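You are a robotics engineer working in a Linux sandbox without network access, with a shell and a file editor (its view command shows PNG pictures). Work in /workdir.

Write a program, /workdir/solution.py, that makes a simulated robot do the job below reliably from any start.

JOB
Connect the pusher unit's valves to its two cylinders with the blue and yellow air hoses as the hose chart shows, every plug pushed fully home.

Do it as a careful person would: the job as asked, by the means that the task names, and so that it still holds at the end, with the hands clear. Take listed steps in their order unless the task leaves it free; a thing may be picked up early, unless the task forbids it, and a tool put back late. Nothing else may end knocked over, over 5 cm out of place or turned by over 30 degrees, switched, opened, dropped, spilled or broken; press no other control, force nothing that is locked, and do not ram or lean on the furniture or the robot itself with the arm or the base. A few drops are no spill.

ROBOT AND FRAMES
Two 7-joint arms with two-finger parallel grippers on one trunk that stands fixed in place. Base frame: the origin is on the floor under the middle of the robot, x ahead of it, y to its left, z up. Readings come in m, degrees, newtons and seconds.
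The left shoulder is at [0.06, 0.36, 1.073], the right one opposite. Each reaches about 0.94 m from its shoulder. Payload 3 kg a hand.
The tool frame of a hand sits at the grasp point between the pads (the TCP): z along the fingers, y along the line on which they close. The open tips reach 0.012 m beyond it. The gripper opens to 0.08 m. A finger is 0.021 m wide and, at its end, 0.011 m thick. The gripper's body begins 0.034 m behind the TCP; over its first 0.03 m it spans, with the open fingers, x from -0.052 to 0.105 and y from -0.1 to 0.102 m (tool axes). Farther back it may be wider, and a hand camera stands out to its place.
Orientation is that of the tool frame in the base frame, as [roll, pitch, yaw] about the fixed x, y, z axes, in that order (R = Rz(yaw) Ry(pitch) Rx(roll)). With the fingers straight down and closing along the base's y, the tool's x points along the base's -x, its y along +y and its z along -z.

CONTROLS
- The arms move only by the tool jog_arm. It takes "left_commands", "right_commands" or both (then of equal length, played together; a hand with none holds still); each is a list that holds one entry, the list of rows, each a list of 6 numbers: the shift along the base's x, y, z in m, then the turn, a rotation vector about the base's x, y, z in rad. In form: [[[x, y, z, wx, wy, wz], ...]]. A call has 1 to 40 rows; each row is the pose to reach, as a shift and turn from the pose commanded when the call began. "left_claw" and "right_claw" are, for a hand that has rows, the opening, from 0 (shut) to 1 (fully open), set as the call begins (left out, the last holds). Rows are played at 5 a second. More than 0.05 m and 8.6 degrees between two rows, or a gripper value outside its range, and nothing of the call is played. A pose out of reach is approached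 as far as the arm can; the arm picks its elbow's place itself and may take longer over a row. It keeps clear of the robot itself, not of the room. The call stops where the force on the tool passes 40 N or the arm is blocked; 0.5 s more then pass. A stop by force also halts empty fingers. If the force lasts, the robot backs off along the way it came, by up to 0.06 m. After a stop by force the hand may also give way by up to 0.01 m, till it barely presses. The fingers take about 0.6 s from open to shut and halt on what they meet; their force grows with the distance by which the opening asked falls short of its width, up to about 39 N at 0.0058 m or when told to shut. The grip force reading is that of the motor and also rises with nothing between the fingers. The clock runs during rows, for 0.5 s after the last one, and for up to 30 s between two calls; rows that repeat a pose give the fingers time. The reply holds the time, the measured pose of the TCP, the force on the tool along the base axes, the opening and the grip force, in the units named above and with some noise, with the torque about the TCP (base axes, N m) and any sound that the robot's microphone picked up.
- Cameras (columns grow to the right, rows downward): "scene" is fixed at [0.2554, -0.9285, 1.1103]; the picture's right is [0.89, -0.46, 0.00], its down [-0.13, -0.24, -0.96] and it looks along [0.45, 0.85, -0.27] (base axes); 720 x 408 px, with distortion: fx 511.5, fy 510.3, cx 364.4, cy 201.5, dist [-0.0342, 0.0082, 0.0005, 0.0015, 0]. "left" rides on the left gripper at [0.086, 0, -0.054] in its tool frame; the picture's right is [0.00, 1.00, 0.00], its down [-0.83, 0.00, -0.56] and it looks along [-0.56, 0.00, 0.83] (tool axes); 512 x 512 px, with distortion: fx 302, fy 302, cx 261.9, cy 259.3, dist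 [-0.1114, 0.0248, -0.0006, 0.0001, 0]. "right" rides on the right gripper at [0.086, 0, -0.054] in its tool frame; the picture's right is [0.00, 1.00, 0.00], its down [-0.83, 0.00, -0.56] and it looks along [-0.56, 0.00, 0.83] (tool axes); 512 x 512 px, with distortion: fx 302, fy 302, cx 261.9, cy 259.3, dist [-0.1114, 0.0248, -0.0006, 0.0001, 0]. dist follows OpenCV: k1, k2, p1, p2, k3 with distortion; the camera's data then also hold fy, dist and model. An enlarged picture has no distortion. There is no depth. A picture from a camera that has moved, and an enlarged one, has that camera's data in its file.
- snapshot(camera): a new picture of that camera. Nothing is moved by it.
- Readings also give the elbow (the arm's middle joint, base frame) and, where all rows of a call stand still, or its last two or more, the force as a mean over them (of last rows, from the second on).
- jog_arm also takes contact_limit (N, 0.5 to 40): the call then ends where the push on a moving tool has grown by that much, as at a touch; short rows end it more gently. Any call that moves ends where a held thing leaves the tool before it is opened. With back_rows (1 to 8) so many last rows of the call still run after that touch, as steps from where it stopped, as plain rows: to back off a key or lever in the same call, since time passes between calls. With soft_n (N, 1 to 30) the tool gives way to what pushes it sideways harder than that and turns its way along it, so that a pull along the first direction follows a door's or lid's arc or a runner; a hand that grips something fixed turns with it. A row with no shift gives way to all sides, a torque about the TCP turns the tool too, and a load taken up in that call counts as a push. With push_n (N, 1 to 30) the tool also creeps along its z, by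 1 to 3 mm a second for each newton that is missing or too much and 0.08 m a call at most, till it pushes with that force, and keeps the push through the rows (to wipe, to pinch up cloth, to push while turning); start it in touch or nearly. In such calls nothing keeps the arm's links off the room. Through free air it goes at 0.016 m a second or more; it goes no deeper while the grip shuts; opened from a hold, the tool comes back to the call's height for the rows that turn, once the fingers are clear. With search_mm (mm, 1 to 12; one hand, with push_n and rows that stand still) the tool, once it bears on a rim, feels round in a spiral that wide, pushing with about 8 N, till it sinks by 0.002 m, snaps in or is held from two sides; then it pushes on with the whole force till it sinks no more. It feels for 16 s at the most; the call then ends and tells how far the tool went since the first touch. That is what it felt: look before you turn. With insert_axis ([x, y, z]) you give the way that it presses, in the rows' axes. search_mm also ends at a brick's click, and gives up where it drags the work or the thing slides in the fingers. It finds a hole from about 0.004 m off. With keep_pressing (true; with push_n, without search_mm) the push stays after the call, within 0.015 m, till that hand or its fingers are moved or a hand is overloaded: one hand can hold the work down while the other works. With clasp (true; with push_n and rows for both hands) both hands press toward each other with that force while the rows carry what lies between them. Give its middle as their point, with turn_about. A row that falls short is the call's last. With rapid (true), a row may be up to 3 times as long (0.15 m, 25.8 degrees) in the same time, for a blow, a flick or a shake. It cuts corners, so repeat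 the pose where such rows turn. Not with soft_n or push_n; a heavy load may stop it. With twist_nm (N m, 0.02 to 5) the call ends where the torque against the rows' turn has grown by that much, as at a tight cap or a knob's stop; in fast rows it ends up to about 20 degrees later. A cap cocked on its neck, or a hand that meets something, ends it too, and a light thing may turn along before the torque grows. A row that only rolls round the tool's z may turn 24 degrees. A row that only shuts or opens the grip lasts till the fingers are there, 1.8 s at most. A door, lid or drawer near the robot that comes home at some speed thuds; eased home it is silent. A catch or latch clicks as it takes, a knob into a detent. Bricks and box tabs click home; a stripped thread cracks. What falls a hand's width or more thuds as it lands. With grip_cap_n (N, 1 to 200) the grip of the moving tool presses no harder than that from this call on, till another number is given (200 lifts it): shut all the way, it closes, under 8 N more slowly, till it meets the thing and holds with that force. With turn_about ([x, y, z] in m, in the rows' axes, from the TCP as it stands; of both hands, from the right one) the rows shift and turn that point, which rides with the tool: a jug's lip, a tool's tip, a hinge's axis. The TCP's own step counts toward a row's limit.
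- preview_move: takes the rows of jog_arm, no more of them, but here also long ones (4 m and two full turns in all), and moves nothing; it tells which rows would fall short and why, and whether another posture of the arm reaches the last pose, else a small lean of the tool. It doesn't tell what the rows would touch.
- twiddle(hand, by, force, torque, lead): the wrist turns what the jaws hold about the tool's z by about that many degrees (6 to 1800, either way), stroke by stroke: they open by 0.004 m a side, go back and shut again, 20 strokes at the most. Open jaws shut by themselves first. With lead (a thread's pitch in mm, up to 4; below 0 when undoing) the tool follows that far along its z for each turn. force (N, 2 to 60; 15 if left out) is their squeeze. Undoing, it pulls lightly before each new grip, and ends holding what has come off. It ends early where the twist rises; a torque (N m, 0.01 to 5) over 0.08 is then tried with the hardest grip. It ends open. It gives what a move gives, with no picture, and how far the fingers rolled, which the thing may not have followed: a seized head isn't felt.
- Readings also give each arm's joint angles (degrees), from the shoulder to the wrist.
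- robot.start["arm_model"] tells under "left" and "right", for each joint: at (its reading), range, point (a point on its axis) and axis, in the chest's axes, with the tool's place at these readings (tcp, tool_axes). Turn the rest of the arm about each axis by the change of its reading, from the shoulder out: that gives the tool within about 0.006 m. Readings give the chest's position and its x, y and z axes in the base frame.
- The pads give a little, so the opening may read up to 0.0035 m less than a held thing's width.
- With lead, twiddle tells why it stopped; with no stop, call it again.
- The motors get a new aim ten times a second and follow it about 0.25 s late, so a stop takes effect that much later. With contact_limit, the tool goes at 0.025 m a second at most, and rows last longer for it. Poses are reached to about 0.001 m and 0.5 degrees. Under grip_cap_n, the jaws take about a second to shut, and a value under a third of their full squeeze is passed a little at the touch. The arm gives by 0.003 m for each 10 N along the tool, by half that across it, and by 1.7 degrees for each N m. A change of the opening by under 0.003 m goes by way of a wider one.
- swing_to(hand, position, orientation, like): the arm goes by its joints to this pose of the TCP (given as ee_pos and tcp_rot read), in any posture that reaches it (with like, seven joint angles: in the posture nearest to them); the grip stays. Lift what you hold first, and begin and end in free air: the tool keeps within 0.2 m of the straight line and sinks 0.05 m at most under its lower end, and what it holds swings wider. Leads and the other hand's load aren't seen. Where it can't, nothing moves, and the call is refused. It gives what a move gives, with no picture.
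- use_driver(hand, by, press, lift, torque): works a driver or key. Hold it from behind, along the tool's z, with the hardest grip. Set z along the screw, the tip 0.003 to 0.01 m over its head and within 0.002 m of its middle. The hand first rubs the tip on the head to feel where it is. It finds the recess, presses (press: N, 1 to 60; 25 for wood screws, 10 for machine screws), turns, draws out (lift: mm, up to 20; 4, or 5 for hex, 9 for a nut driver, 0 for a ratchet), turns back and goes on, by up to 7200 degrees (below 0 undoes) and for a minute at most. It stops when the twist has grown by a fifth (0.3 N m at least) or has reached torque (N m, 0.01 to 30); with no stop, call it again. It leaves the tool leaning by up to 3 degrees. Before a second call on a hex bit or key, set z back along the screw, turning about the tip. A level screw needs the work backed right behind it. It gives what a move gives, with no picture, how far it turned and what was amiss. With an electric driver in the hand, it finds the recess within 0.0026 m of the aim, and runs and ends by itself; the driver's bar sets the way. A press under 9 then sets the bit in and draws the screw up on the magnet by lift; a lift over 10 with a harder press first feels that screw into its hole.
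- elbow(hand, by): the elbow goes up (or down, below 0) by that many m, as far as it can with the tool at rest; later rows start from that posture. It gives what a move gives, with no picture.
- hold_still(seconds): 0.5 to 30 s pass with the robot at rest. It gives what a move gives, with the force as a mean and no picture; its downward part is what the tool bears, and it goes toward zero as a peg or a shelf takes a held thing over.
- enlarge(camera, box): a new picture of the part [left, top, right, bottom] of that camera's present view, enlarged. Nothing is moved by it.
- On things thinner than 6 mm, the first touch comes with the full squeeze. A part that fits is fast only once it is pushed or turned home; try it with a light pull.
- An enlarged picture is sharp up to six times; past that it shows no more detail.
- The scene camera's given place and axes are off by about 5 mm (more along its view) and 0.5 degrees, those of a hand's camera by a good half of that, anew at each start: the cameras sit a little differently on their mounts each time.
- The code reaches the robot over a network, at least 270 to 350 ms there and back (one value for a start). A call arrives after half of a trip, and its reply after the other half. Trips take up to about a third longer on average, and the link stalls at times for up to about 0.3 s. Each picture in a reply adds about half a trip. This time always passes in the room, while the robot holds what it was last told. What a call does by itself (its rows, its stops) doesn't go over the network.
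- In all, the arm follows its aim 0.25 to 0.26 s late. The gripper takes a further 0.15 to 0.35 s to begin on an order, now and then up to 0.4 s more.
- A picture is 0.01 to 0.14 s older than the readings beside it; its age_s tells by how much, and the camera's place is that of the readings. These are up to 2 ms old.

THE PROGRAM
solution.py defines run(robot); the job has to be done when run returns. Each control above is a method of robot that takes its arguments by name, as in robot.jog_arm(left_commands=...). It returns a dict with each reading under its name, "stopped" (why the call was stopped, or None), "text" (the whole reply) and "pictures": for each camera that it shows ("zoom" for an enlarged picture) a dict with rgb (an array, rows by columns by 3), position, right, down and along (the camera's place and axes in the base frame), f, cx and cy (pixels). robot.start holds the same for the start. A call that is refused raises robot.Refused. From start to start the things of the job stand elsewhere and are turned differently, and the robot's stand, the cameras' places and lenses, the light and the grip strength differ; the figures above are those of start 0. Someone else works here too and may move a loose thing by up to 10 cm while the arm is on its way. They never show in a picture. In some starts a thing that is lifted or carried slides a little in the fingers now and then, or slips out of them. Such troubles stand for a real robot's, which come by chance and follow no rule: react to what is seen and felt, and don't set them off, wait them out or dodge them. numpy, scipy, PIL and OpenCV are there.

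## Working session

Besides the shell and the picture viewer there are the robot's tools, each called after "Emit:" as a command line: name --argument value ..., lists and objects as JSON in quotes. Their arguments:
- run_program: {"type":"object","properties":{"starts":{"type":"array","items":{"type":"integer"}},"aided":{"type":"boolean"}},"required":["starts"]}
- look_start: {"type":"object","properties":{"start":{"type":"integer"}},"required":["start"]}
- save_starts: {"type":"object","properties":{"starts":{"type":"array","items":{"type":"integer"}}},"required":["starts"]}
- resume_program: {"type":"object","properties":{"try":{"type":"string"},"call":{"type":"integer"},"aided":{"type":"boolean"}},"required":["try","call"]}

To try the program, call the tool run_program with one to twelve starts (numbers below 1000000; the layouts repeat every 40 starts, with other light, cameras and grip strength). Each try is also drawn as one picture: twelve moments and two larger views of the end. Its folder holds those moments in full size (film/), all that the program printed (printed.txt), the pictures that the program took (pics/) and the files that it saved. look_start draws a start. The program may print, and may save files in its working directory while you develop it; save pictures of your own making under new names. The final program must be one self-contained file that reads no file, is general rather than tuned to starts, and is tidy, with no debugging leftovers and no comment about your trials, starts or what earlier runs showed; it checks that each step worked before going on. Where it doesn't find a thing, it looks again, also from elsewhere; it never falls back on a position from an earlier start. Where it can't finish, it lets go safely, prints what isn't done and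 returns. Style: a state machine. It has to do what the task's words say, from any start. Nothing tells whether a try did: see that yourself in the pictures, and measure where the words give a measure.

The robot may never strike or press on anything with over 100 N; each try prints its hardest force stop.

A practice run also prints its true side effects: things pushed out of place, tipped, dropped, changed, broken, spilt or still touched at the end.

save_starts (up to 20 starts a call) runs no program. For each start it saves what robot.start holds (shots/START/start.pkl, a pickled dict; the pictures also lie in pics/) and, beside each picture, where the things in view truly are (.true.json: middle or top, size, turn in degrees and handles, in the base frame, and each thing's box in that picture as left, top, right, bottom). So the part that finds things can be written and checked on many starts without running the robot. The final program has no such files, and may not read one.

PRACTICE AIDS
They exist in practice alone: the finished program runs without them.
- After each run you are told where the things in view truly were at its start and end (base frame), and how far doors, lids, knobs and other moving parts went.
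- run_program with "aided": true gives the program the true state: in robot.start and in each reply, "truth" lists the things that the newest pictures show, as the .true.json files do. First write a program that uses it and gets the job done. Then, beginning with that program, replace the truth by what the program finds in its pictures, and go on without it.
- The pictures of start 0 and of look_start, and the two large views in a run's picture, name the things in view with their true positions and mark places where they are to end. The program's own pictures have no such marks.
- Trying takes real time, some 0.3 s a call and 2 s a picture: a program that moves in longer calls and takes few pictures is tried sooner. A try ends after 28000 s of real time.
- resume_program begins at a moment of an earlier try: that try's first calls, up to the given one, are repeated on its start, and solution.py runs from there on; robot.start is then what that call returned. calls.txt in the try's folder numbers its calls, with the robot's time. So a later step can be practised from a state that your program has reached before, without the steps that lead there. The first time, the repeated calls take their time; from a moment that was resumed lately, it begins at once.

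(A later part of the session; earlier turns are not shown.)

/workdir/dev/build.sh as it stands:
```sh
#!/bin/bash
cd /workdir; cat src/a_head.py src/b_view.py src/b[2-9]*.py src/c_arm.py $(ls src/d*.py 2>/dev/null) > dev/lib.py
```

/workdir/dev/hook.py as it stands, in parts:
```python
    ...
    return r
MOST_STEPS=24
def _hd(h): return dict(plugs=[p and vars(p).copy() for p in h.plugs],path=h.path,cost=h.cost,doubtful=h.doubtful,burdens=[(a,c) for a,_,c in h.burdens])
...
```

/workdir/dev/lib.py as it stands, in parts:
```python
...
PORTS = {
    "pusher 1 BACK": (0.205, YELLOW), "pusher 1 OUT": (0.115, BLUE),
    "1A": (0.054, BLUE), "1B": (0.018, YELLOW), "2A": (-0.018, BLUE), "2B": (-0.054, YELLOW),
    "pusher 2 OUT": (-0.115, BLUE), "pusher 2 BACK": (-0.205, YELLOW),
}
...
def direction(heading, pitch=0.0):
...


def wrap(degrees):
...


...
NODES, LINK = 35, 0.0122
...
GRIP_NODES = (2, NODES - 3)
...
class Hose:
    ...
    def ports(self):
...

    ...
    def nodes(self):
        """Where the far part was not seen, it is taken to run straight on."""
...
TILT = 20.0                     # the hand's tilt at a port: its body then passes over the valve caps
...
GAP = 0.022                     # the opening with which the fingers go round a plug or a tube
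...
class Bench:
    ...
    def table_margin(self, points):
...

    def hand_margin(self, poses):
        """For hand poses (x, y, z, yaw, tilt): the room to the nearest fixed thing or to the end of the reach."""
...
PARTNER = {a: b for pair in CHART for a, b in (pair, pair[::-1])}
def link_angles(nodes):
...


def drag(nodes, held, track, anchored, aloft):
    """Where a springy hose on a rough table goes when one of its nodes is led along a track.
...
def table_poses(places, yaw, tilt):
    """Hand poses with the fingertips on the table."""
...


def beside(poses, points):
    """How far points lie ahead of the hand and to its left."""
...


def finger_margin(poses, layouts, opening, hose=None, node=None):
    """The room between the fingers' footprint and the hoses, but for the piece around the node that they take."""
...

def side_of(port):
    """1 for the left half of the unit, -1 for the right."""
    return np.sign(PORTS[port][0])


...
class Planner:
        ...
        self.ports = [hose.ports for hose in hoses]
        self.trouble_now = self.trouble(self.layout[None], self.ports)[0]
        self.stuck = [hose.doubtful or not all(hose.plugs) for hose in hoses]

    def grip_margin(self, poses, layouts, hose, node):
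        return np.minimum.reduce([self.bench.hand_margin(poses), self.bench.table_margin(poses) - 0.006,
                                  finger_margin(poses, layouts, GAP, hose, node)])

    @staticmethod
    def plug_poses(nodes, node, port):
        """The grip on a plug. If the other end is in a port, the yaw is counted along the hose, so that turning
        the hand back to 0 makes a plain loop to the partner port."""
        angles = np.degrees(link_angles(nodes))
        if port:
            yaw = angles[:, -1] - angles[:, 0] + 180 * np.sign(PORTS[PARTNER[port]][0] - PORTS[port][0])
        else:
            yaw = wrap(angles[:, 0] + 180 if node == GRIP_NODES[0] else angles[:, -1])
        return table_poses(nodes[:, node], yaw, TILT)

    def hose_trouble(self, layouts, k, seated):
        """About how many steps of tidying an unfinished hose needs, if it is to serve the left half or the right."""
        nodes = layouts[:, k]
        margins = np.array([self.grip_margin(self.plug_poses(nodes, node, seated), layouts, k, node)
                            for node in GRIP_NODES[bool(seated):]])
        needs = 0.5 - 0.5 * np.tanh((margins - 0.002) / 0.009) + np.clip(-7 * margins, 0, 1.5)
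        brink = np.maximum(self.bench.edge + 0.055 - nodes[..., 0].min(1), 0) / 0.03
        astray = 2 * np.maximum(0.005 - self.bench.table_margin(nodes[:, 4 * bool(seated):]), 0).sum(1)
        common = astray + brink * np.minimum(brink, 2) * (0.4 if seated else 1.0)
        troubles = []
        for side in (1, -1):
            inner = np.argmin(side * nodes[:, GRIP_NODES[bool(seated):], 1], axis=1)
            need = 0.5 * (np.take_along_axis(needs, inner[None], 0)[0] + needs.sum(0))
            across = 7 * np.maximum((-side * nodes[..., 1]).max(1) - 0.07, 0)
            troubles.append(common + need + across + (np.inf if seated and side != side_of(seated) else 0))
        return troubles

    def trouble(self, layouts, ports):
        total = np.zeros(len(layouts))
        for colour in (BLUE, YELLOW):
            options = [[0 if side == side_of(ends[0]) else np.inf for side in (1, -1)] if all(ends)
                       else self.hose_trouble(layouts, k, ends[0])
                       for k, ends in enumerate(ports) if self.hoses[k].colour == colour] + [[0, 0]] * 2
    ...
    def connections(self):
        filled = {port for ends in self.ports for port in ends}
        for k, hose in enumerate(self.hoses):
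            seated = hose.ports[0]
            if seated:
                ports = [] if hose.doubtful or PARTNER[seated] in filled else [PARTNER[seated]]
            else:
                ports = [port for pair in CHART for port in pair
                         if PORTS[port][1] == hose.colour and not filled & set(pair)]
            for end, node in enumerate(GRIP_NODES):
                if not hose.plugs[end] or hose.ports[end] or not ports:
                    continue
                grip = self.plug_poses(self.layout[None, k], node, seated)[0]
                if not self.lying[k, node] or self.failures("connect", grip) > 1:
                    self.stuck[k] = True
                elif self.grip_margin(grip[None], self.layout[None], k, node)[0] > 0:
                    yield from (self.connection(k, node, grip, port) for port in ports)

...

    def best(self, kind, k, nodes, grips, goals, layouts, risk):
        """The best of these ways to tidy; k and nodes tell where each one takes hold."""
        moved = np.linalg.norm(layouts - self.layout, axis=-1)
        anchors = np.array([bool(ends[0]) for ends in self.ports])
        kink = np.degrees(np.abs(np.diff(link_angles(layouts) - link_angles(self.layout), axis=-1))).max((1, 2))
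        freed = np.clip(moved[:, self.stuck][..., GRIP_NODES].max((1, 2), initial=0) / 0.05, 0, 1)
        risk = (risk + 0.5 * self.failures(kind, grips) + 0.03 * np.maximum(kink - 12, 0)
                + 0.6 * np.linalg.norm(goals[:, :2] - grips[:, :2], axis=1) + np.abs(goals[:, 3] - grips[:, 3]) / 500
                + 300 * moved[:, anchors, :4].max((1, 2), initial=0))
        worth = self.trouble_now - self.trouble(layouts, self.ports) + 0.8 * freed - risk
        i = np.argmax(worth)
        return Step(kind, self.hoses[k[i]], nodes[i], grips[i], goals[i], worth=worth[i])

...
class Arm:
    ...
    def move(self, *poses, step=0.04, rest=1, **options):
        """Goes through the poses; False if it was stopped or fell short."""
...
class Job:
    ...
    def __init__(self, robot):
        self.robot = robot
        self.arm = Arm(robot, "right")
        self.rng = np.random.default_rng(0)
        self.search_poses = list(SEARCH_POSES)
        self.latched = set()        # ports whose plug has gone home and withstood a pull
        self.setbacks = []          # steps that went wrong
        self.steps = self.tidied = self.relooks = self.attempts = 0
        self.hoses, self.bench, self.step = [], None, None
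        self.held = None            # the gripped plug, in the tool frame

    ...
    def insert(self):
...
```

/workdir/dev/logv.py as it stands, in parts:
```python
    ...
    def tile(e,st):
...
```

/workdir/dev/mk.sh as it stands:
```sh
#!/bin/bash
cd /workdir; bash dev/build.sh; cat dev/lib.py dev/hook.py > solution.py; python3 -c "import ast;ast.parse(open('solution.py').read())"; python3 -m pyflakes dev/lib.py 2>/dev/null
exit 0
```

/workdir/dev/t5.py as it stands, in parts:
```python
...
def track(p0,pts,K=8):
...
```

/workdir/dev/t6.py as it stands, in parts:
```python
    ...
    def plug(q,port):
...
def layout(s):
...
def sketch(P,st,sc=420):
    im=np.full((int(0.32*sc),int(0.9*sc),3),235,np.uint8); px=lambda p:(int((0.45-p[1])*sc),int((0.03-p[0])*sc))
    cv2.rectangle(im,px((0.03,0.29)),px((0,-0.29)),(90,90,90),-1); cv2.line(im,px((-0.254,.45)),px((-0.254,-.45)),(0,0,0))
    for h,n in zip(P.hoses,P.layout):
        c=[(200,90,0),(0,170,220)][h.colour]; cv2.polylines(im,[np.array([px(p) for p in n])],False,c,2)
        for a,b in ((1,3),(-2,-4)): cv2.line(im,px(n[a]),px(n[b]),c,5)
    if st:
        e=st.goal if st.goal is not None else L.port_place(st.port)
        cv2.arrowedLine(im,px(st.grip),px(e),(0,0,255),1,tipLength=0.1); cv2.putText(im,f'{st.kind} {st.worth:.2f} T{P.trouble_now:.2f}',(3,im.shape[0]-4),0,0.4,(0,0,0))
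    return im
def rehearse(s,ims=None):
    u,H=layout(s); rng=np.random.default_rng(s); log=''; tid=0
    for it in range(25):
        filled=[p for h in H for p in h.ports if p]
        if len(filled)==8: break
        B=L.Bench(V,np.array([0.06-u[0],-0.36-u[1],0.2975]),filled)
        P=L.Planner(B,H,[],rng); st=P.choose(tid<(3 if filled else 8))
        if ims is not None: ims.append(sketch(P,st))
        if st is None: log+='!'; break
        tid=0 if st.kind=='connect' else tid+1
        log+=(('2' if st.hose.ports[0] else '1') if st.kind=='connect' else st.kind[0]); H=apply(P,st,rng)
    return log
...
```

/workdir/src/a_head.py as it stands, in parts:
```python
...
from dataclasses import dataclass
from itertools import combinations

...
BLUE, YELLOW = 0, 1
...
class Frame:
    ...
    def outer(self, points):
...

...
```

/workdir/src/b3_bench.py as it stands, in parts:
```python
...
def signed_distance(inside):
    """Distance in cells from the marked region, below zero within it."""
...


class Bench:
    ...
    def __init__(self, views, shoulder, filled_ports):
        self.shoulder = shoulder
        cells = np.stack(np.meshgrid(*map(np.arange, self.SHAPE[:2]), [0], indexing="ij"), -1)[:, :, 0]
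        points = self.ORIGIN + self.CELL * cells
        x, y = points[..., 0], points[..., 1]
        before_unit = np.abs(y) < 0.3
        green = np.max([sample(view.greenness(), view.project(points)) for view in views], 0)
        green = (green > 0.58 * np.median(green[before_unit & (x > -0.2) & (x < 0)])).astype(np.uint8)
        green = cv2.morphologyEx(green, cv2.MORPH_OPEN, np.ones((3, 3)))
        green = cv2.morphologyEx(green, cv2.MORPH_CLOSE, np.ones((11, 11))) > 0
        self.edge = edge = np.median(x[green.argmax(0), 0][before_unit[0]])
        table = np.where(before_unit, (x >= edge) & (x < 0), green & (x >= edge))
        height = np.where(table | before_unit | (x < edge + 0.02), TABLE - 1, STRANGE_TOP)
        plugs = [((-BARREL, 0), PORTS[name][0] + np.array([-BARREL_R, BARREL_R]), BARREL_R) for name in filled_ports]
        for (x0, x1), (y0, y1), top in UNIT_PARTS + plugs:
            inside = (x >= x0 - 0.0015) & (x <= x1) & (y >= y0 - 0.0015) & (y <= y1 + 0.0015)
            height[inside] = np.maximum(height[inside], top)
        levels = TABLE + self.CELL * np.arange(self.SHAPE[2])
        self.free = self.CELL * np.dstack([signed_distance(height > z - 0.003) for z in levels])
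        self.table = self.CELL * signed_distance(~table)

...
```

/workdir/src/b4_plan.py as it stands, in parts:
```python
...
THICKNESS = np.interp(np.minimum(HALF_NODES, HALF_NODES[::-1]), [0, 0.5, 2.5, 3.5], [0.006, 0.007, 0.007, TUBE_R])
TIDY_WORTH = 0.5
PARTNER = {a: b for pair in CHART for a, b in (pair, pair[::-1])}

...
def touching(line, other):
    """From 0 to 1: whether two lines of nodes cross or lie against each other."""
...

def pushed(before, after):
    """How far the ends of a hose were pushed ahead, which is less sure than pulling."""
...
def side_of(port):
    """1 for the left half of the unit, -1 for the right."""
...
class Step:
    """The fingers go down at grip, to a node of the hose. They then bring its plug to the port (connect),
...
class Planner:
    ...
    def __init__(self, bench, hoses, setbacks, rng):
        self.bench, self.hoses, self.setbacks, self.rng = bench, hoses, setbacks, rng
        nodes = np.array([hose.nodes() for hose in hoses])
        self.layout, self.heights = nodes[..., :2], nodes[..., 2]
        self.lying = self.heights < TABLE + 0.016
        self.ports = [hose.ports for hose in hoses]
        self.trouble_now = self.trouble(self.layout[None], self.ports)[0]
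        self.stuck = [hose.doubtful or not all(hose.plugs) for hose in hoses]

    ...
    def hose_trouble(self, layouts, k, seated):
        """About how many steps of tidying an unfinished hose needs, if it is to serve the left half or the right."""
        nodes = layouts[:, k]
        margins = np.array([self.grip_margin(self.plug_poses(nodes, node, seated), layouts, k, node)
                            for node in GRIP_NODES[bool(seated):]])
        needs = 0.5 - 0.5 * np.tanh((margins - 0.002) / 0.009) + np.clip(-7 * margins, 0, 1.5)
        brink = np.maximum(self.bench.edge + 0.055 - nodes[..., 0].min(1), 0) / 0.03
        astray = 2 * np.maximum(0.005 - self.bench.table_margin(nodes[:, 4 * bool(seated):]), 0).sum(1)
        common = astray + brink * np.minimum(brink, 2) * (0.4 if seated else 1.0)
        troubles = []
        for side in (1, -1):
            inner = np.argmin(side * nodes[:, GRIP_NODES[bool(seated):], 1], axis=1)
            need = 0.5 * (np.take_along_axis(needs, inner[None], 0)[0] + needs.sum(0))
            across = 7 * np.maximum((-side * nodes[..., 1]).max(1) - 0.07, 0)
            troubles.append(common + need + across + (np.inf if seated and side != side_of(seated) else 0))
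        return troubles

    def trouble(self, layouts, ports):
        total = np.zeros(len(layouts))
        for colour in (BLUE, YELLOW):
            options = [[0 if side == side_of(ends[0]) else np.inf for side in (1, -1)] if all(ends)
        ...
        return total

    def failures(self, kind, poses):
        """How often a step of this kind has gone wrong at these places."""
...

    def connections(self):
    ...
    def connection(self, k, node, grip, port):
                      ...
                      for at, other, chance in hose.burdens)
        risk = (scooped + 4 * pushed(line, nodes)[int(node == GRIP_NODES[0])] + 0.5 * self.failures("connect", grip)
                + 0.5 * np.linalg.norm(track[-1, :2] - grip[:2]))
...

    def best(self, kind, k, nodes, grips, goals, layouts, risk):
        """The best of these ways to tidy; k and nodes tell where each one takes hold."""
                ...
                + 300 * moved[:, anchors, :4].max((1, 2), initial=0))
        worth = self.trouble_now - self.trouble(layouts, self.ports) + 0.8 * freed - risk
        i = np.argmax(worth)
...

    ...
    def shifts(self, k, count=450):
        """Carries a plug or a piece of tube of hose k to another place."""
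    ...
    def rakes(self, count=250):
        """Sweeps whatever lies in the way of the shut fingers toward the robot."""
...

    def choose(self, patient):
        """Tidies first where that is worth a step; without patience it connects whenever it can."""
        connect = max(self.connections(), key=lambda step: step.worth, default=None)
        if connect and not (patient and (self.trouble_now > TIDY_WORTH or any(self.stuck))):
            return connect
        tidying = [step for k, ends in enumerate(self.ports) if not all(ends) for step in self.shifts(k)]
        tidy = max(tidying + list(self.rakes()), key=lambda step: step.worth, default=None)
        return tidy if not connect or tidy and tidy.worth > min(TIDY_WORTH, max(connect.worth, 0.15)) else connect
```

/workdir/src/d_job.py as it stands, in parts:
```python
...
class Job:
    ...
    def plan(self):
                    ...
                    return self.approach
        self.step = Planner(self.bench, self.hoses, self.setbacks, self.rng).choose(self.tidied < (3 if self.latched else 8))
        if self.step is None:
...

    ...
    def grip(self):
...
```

View /workdir/dev/m.png

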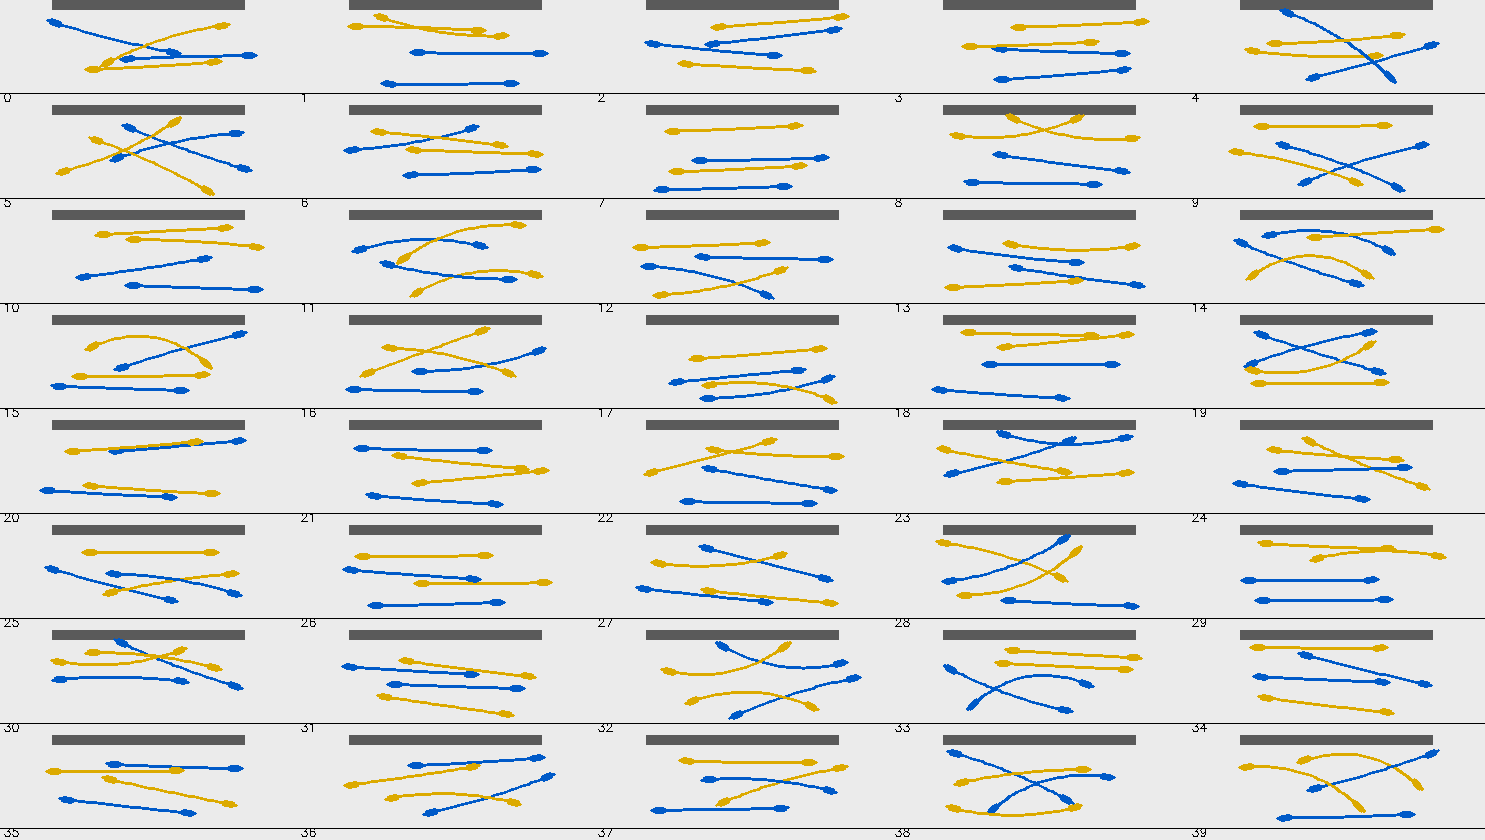

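```bash
cd /workdir && python3 - <<'E'
s=open('src/b4_plan.py').read()
s=s.replace("TIDY_WORTH = 0.5\n","HARMLESS, WORTHWHILE = 0.6, 0.2 # the harm that a connection may do, and the gain that tidying has to bring\n")
s=s.replace("""        self.trouble_now = self.trouble(self.layout[None], self.ports)[0]
""","""        self.troubles_now = self.troubles(self.layout[None], self.ports)[0]
""")
s=s.replace("""        common = astray + brink * np.minimum(brink, 2) * (0.4 if seated else 1.0)
""","""        rest = nodes[:, 16 * bool(seated):]
        near = 12 * (np.maximum(rest[..., 0] + 0.105, 0) * (np.abs(rest[..., 1]) < 0.27)).mean(1)
        common = astray + near + brink * np.minimum(brink, 2) * (0.4 if seated else 1.0)
""")
a=s.index("    def trouble(self, layouts, ports):"); b=s.index("    def failures(")
s=s[:a]+'''    def troubles(self, layouts, ports):
        """The trouble with each hose, when those of a colour are shared between the halves in the better way."""
        troubles = np.zeros(layouts.shape[:2])
        for colour in (BLUE, YELLOW):
            pair = [k for k, hose in enumerate(self.hoses) if hose.colour == colour]
            sides = np.array([np.outer([side != side_of(ports[k][0]) for side in (1, -1)], np.full(len(layouts), 50.0))
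                              if all(ports[k]) else self.hose_trouble(layouts, k, ports[k][0]) for k in pair])
            if pair:
                ways = [sides[range(len(pair)), order[:len(pair)]] for order in ((0, 1), (1, 0))]
                troubles[:, pair] = np.where(ways[0].sum(0) < ways[1].sum(0), *ways).T
        for i, j in permutations(range(len(ports)), 2):
            if not all(ports[i]):
                troubles[:, i] += 0.15 * touching(layouts[:, i], layouts[:, j])
        return troubles

'''+s[b:]
s=s.replace("(np.inf if seated and side != side_of(seated) else 0)","(50 if seated and side != side_of(seated) else 0)")
a=s.index("        risk = (scooped + 4 * pushed"); b=s.index("    def best(")
s=s[:a]+'''        troubles = self.troubles(layout[None], ports)[0]
        others = np.arange(len(layout)) != k
        hindered = np.maximum(troubles - self.troubles_now, 0) + troubles * (0.1 + touching(layout, layout[k]))
        harm = (scooped + troubles[k] + hindered[others].sum() + 4 * pushed(line, nodes)[int(node == GRIP_NODES[0])]
                + 0.5 * self.failures("connect", grip) + 0.5 * np.linalg.norm(track[-1, :2] - grip[:2]))
        return Step("connect", hose, node, grip, port=port, worth=-harm)

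'''+s[b:]
s=s.replace("worth = self.trouble_now - self.trouble(layouts, self.ports) + 0.8 * freed - risk","worth = (self.troubles_now - self.troubles(layouts, self.ports)).sum(1) + 0.8 * freed - risk")
a=s.index("    def choose(")
s=s[:a]+'''    def choose(self, patient):
        """Connects where that does no harm, else tidies; without patience it connects whenever it can."""
        connect = max(self.connections(), key=lambda step: step.worth, default=None)
        if connect and (connect.worth > -HARMLESS or not patient):
            return connect
        tidying = [step for k, ends in enumerate(self.ports) if not all(ends) for step in self.shifts(k)]
        tidy = max(tidying + list(self.rakes()), key=lambda step: step.worth, default=None)
        return tidy if not connect or tidy and tidy.worth > WORTHWHILE else connect
'''
open('src/b4_plan.py','w').write(s)
s=open('src/a_head.py').read()
s=s.replace("from itertools import combinations","from itertools import combinations, permutations")
open('src/a_head.py','w').write(s)
s=open('dev/t6.py').read()
s=s.replace("T{P.trouble_now:.2f}","T{P.troubles_now.sum():.2f}").replace("tid<(3 if filled else 8)","tid<(5 if filled else 10)").replace("range(25)","range(30)")
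open('dev/t6.py','w').write(s)
s=open('src/d_job.py').read()
s=s.replace("(3 if self.latched else 8)","(5 if self.latched else 10)")
open('src/d_job.py','w').write(s)
E
bash dev/mk.sh; time python3 dev/t6.py 2 19 5
```

```text
2 ssr1s1rss1212s2sssrssssrsssrss 59.1
19 sssrsrr1s1211222 38.2
5 ssssrrs1rss1212212 63.2
real	2m41.828s
user	2m39.089s
sys	0m2.863s
```

View /workdir/dev/m.png

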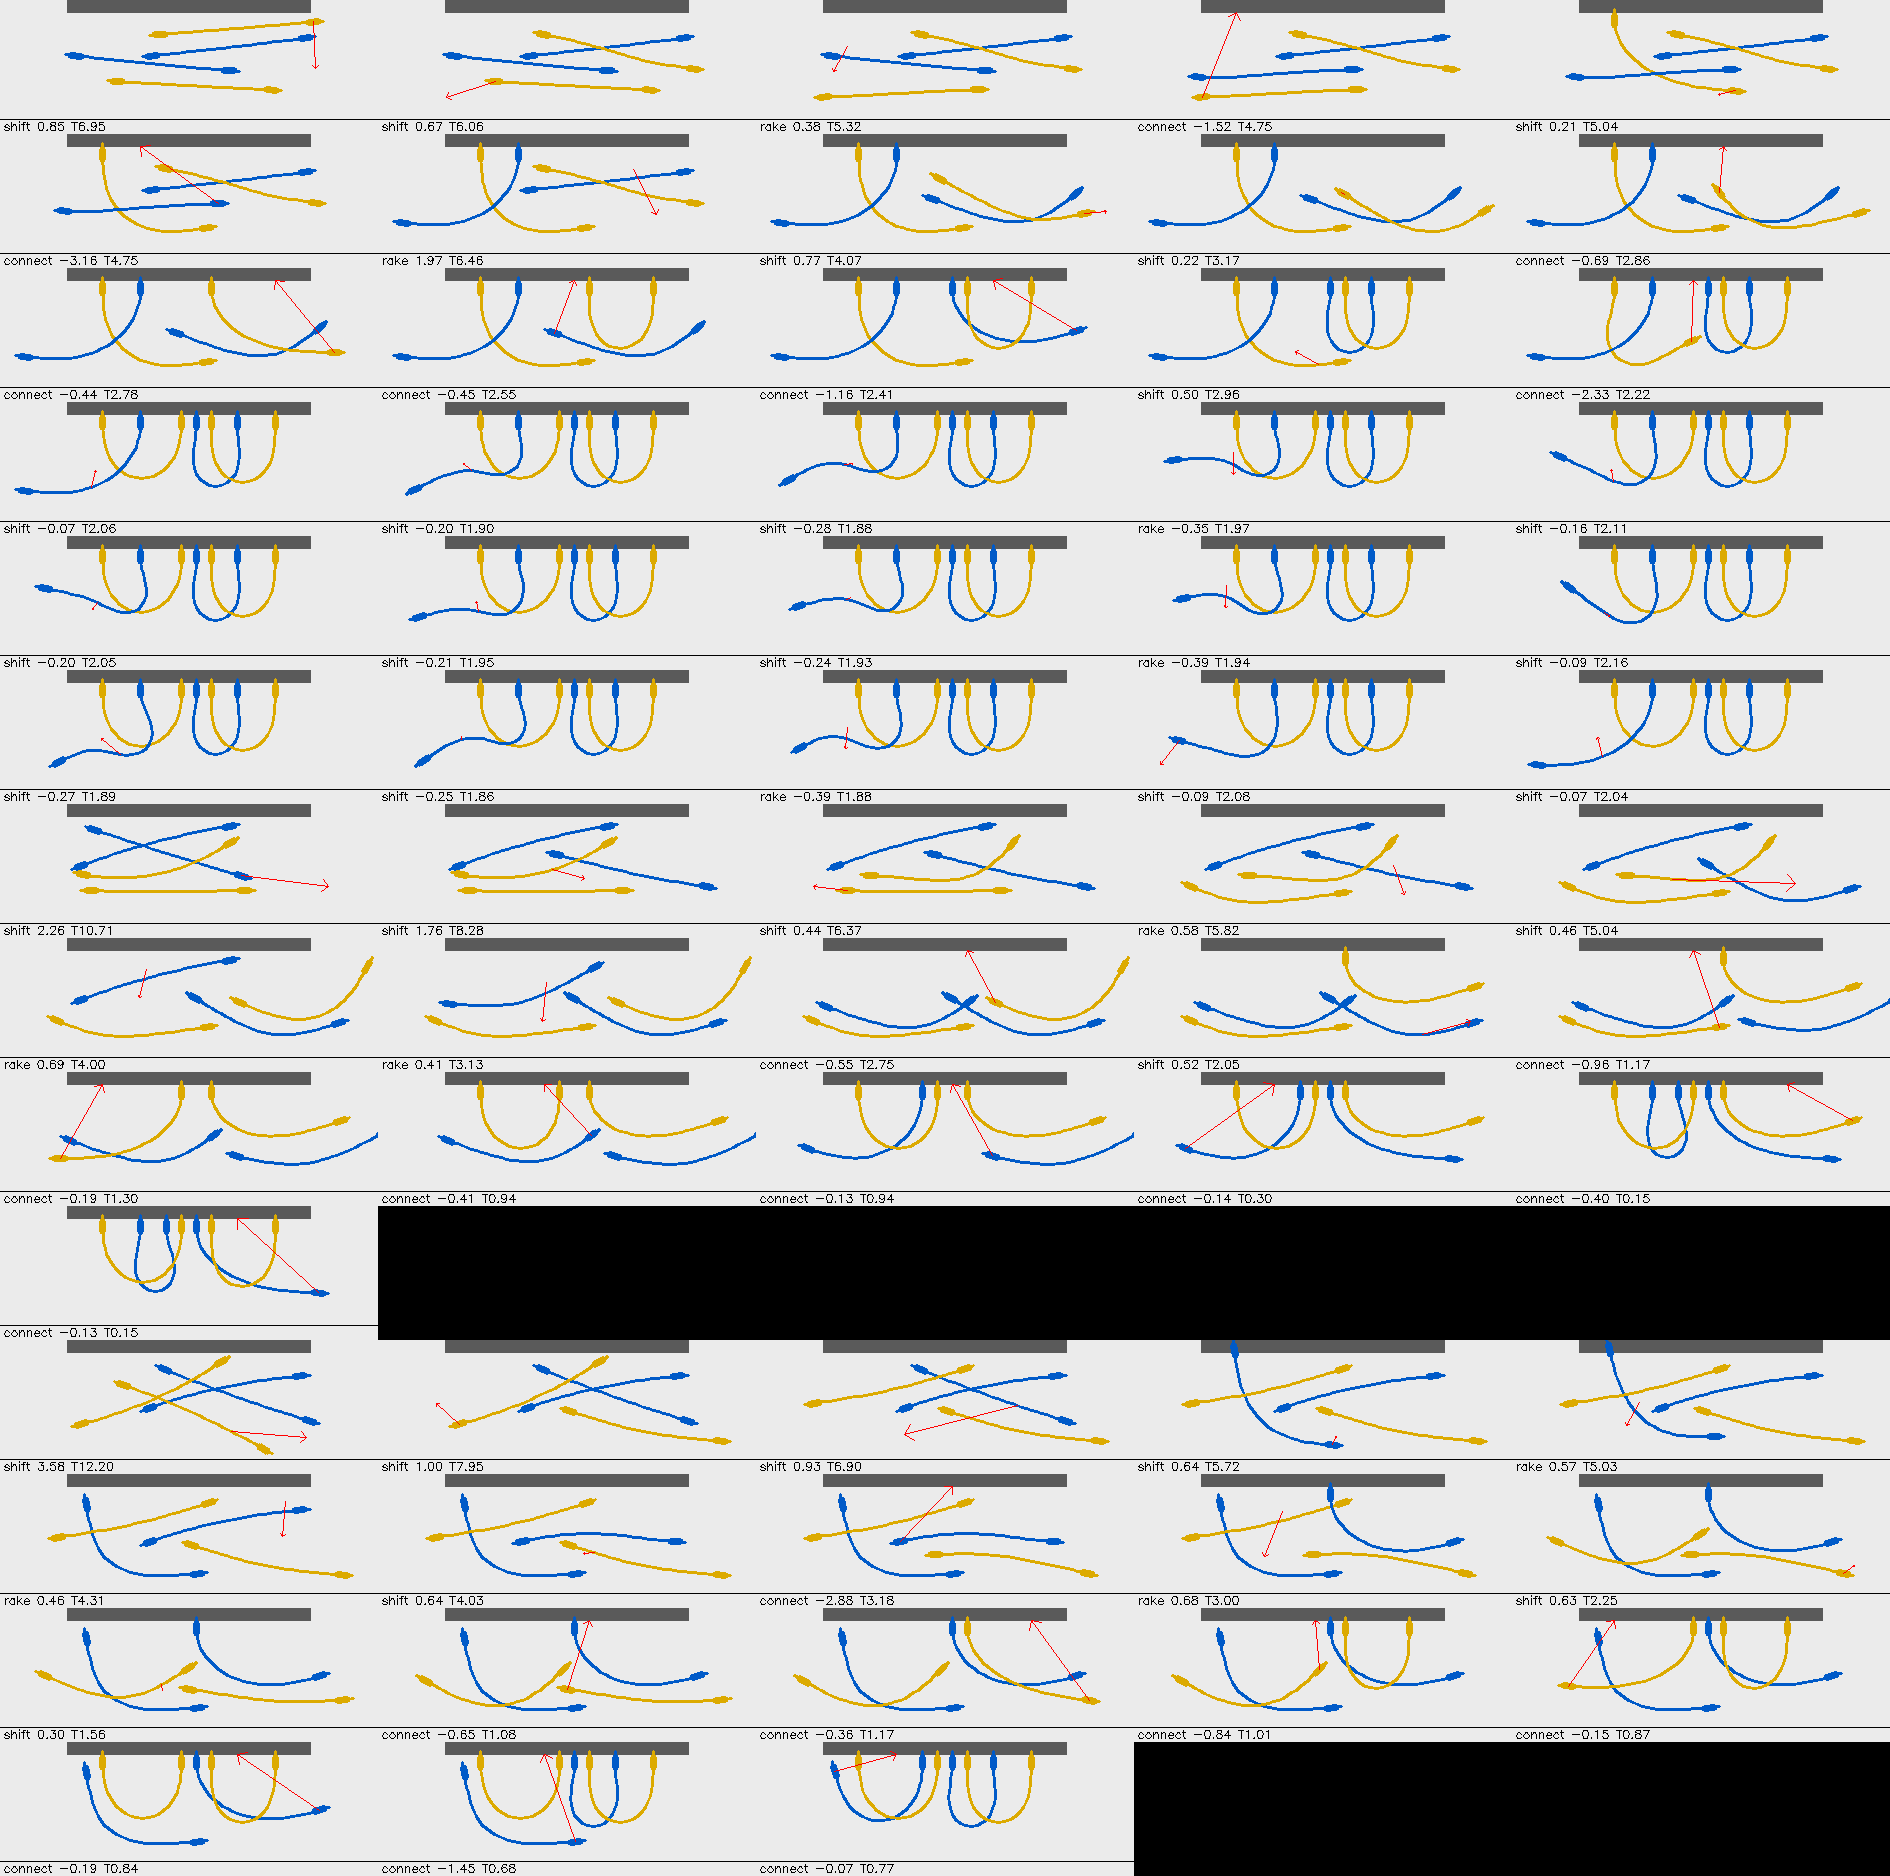

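```bash
cd /workdir && python3 - <<'E'
s=open('src/b4_plan.py').read()
a=s.index("    @staticmethod\n    def plug_poses"); b=s.index("    def troubles(")
s=s[:a]+'''    def hose_trouble(self, layouts, k, seated):
        """About how many steps of tidying an unfinished hose needs, if it is to serve the left half or the right."""
        nodes = layouts[:, k]
        margins = np.array([self.grip_margin(plug_grip(nodes, node), layouts, k, node)
                            for node in GRIP_NODES[bool(seated):]])
        needs = 0.5 - 0.5 * np.tanh((margins - 0.002) / 0.009) + np.clip(-7 * margins, 0, 1.5)
        brink = np.maximum(self.bench.edge + 0.055 - nodes[..., 0].min(1), 0) / 0.03
        astray = 6 * np.maximum(0.005 - self.bench.table_margin(nodes[:, 4 * bool(seated):]), 0).sum(1)
        rest = nodes[:, 16 * bool(seated):]
        near = 12 * (np.maximum(rest[..., 0] + 0.105, 0) * (np.abs(rest[..., 1]) < 0.27)).mean(1)
        common = astray + near + brink * np.minimum(brink, 2) * (0.4 if seated else 1.0)
        if seated:
            common += 1.5 * twisted(nodes, seated)
        troubles = []
        for side in (1, -1):
            inner = np.argmin(side * nodes[:, GRIP_NODES[bool(seated):], 1], axis=1)
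            need = 0.5 * (np.take_along_axis(needs, inner[None], 0)[0] + needs.sum(0))
            across = 7 * np.maximum((-side * nodes[..., 1]).max(1) - 0.07, 0)
            troubles.append(common + need + across + (50 if seated and side != side_of(seated) else 0))
        return troubles

'''+s[b:]
s=s.replace('''def side_of(port):''','''def plug_grip(nodes, node):
    """The hand's pose for gripping the plug at this node so that it can be pushed into a port."""
    along = nodes[..., node - 1, :] - nodes[..., node + 1, :]
    along = along if node == GRIP_NODES[0] else -along
    return table_poses(nodes[..., node, :], np.degrees(np.arctan2(along[..., 1], along[..., 0])), TILT)


def twisted(nodes, seated):
    """Whether the tail of a hose that sits in this port curls away from the partner, so that it would end crossed."""
    angles = link_angles(nodes)
    return (angles[..., -1] - angles[..., 0]) * (PORTS[PARTNER[seated]][0] - PORTS[seated][0]) > 0


def side_of(port):''')
s=s.replace("grip = self.plug_poses(self.layout[None, k], node, seated)[0]","grip = plug_grip(self.layout[k], node)")
s=s.replace("+ 0.5 * self.failures(\"connect\", grip) + 0.5 *","+ (1.5 * twisted(line, seated) if seated else 0)\n                + 0.5 * self.failures(\"connect\", grip) + 0.5 *")
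a=s.index("    def best(self, kind")
s=s[:a]+'''    def weigh(self, kind, k, nodes, grips, goals, layouts, risk):
        """These ways to tidy as steps, each with its gain; k and nodes tell where each one takes hold."""
        moved = np.linalg.norm(layouts - self.layout, axis=-1)
        anchors = np.array([bool(ends[0]) for ends in self.ports])
        kink = np.degrees(np.abs(np.diff(link_angles(layouts) - link_angles(self.layout), axis=-1))).max((1, 2))
        freed = np.clip(moved[:, self.stuck][..., GRIP_NODES].max((1, 2), initial=0) / 0.05, 0, 1)
        risk = (risk + 0.5 * self.failures(kind, grips) + 0.03 * np.maximum(kink - 12, 0)
                + 0.6 * np.linalg.norm(goals[:, :2] - grips[:, :2], axis=1) + np.abs(goals[:, 3] - grips[:, 3]) / 500
                + 300 * moved[:, anchors, :4].max((1, 2), initial=0))
        worth = (self.troubles_now - self.troubles(layouts, self.ports)).sum(1) + 0.8 * freed - risk
        return [Step(kind, self.hoses[k[i]], nodes[i], grips[i], goals[i], worth=worth[i]) for i in range(len(k))]

    def search(self, try_out, trials, spread):
        """The steps that come of these trials, and of more trials scattered round the best of them."""
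        trials, steps = try_out(trials[:], 400)
        best = trials[np.argsort([-step.worth for step in steps])[:8]]
        trials = np.tile(best, (100, 1))
        return steps + try_out(trials + spread * self.rng.standard_normal(trials.shape), 200)[1]

    def holds(self, k):
        """The nodes of a hose that can be gripped, with the hand's poses there; its plugs come up more often."""
        hose, line = self.hoses[k], self.layout[k]
        last = NODES - 6 if all(hose.plugs) else min(len(hose.path) // 2, NODES - 6)
        holds = [(node, 0.0) for node in range(8 if hose.ports[0] else 6, last)]
        holds += [(node, tilt) for node, plug in zip(GRIP_NODES, hose.plugs) if plug and not plug.port
                  for tilt in (0.0, TILT)] * 5
        nodes, tilts = np.repeat(np.reshape(holds, (-1, 2)), 2, axis=0).T
        nodes = nodes.astype(int)
        along = line[nodes + 1] - line[nodes - 1]
        yaws = wrap(np.degrees(np.arctan2(along[:, 1], along[:, 0])) + 180 * (np.arange(len(nodes)) % 2))
        grips = table_poses(line[nodes], yaws, tilts)
        grips[:, 2] = np.where(self.lying[k, nodes], grips[:, 2], self.heights[k, nodes] + 0.005)
        usable = self.grip_margin(grips, self.layout[None], k, nodes) > np.where(np.isin(nodes, GRIP_NODES), 0, 0.002)
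        return nodes[usable], grips[usable]

    def shifts(self, k):
        """Ways to carry a plug or a piece of tube of hose k to another place. A trial is a hold and a move."""
        line, seated = self.layout[k], self.ports[k][0]
        hold_nodes, hold_grips = self.holds(k)

        def try_out(trials, count):
            nodes, grips = hold_nodes[trials[:, 0].astype(int)], hold_grips[trials[:, 0].astype(int)]
            goals = table_poses(grips[:, :2] + trials[:, 1:3], grips[:, 3] + trials[:, 3], grips[:, 4])
            good = ((self.bench.hand_margin(goals) > 0.002) & (self.bench.table_margin(goals) > 0.02)
                    & (goals[:, 0] > self.bench.edge + 0.04))
            if len(self.layout) > 1:
                good &= finger_margin(goals, np.delete(self.layout, k, axis=0)[None], GAP) > 0.002
            if seated:
                good &= np.linalg.norm(goals[:, :2] - line[3], axis=1) < 0.9 * LINK * (nodes - 3)
            trials, nodes, grips, goals = (values[good][:count] for values in (trials, nodes, grips, goals))
            if not len(trials):
                return trials, []
            track = np.c_[grips[:, :2], 0 * nodes][:, None] + np.linspace(0, 1, 5)[1:, None] * trials[:, None, 1:]
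            track = np.concatenate([track, track[:, -1:] * [1, 1, np.nan]], 1)
            layouts = np.repeat(self.layout[None], len(nodes), 0)
            layouts[:, k] = drag(line, nodes, track, bool(seated), 7)
            lengths = np.c_[nodes, NODES - 1 - nodes] / NODES
            risk = 9 * (pushed(line, layouts[:, k]) * lengths ** 2).sum(1) + 0.15 * ~np.isin(nodes, GRIP_NODES)
            way = np.linspace(grips[:, :2], goals[:, :2], 20, axis=1)
            above = {id(other): chance for _, other, chance in self.hoses[k].burdens}
            for j, other in enumerate(self.hoses):
                if j != k:
                    risk += (0.4 * bool(other.ports[0]) + above.get(id(other), 0)) * touching(way, self.layout[j])
            return trials, self.weigh("shift", np.full(len(nodes), k), nodes, grips, goals, layouts, risk)

        if not len(hold_nodes):
            return []
        moves = np.array([(0.04, 0.05, 25), (0.07, 0.18, 25), (0.07, 0.12, 60)] * 1200)
        moves *= self.rng.standard_normal(moves.shape)
        return self.search(try_out, np.c_[self.rng.integers(len(hold_nodes), size=len(moves)), moves], (0, 0.012, 0.025, 10))

    def rakes(self):
        """Ways to sweep what lies before the shut fingers toward the robot. A trial is a hose, its node,
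        how far beyond that the fingers come down, their yaw and the length of the sweep."""
        traced = np.array([NODES if all(hose.plugs) else len(hose.path) // 2 for hose in self.hoses])

        def try_out(trials, count):
            k, nodes = trials[:, 0].astype(int), np.clip(trials[:, 1], 4, NODES - 5).astype(int)
            beyond, yaws, lengths = trials[:, 2:].T
            ahead = direction(yaws)[:, :2]
            grips = table_poses(self.layout[k, nodes] + beyond[:, None] * ahead, yaws, TILT)
            goals = table_poses(grips[:, :2] - lengths[:, None] * ahead, yaws, TILT)
            good = (self.lying[k, nodes] & (nodes < traced[k]) & (finger_margin(grips, self.layout[None], 0.0) > 0)
                    & (goals[:, 0] > self.bench.edge + 0.065) & (beyond > 0) & (lengths > beyond + 0.01)
                    & (self.bench.hand_margin(np.linspace(grips, goals, 8)).min(0) > 0))
            trials, k, nodes, grips, goals, lengths = (values[good][:count]
                                                       for values in (trials, k, nodes, grips, goals, lengths))
            if not len(trials):
                return trials, []
            layouts = np.repeat(self.layout[None], len(k), 0)
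            risk = np.zeros(len(k))
            for j, line in enumerate(self.layout):
                ahead, left = beside(grips, line)
                depth = np.where((np.abs(left) < 0.0125) & (ahead < 0), ahead + lengths[:, None] + 0.009, -1)
                hit = np.flatnonzero(depth.max(1) > 0)
                if all(self.ports[j]):
                    risk[hit] += 1.5
                elif len(hit):
                    held = depth[hit].argmax(1)
                    ends = line[held] - depth[hit, held, None] * direction(grips[hit, 3])[:, :2]
                    track = np.linspace(np.c_[line[held], held * np.nan], np.c_[ends, held * np.nan], 5, axis=1)[:, 1:]
                    layouts[hit, j] = drag(line, held, track, bool(self.ports[j][0]), 0)
                    risk[hit] += np.where((held > 3) & (held < NODES - 4) & self.lying[j, held], 0.1, 1.5)
            return trials, self.weigh("rake", k, nodes, grips, goals, layouts, risk)

        hoses = self.rng.choice([k for k, ends in enumerate(self.ports) if not all(ends)], 4000)
        sweeps = self.rng.uniform((4, 0.018, -35, 0.05), (NODES - 4, 0.03, 35, 0.18), (len(hoses), 4))
        return self.search(try_out, np.c_[hoses, sweeps], (0, 2, 0.003, 8, 0.015))

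    def choose(self, tidied):
        """Connects where that does no harm, else tidies; the longer it has tidied, the more harm it puts up with."""
        connect = max(self.connections(), key=lambda step: step.worth, default=None)
        if connect and -connect.worth < HARMLESS + 0.01 * tidied ** 2:
            return connect
        tidying = [step for k, ends in enumerate(self.ports) if not all(ends) for step in self.shifts(k)]
        tidy = max(tidying + self.rakes(), key=lambda step: step.worth, default=None)
        return tidy if not connect or tidy and tidy.worth > WORTHWHILE + 0.25 * connect.worth else connect
'''
s=s.replace("try_out(trials[:], 400)","try_out(trials, 400)").replace("HARMLESS, WORTHWHILE = 0.6, 0.2 #","HARMLESS, WORTHWHILE = 0.6, 0.4 #")
open('src/b4_plan.py','w').write(s)
s=open('dev/t6.py').read()
s=s.replace("P.choose(tid<(5 if filled else 10))","P.choose(tid)")
open('dev/t6.py','w').write(s)
s=open('src/d_job.py').read()
s=s.replace("self.tidied < (5 if self.latched else 10)","self.tidied")
open('src/d_job.py','w').write(s)
E
cat > /tmp/chk.py <<'E'
import sys; sys.path.insert(0,'/workdir/dev')
import lib as L, numpy as np
# tail from 1A (partner to the left) curling left -> plain ; curling right -> twisted
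for sgn in (1,-1):
    ang=np.pi-sgn*np.linspace(0,np.pi/2,34); n=np.r_[[[0,0.054]],np.array([0,0.054])+np.cumsum(0.0122*np.c_[np.cos(ang),np.sin(ang)],0)]
    print(n[-1].round(2),L.twisted(n,'1A'),L.plug_grip(n,32).round(2),L.plug_grip(n,2).round(2))
E
bash dev/mk.sh; python3 /tmp/chk.py; export OMP_NUM_THREADS=1 OPENBLAS_NUM_THREADS=1; time python3 dev/t6.py 2 5
```

```text
[-0.26  0.32] False [-2.600e-01  2.900e-01 -2.000e-02  9.409e+01  2.000e+01] [-0.02  0.05 -0.02 -4.09 20.  ]
[-0.26 -0.21] True [-2.600e-01 -1.800e-01 -2.000e-02 -9.409e+01  2.000e+01] [-0.02  0.05 -0.02  4.09 20.  ]
2 ssssrs1r1212s122 60.0
5 ssrssss12s12s121r2 74.1
real	2m15.531s
user	2m10.108s
sys	0m4.832s
```

View /workdir/dev/m.png

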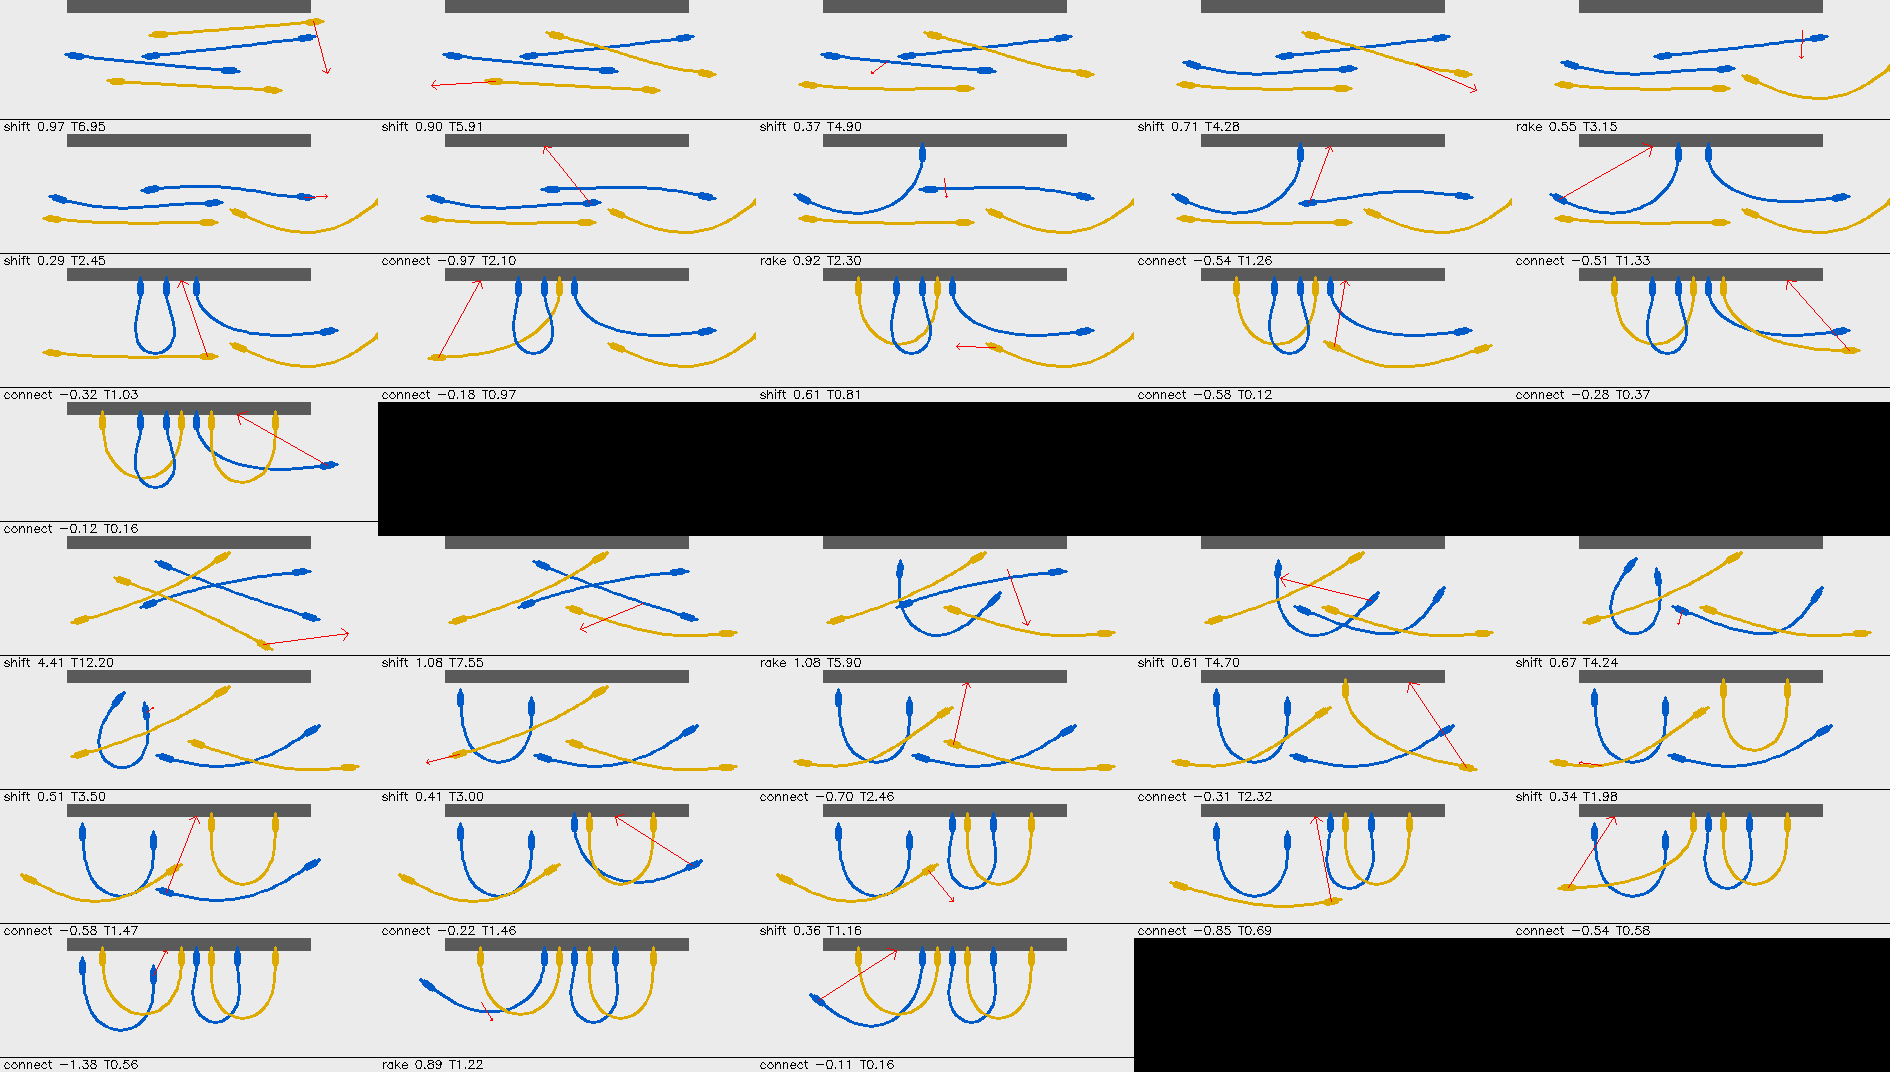

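```bash
cd /workdir && python3 - <<'E'
s=open('src/b3_bench.py').read()
s=s.replace("self.table = self.CELL * signed_distance(~table)","self.table = self.CELL * signed_distance(~table | (np.abs(y) > 0.43))")
open('src/b3_bench.py','w').write(s)
s=open('dev/hook.py').read()
s=s.replace("MOST_STEPS=24","MOST_STEPS=28")
open('dev/hook.py','w').write(s)
E
bash dev/mk.sh
```

```text
(no output)
```

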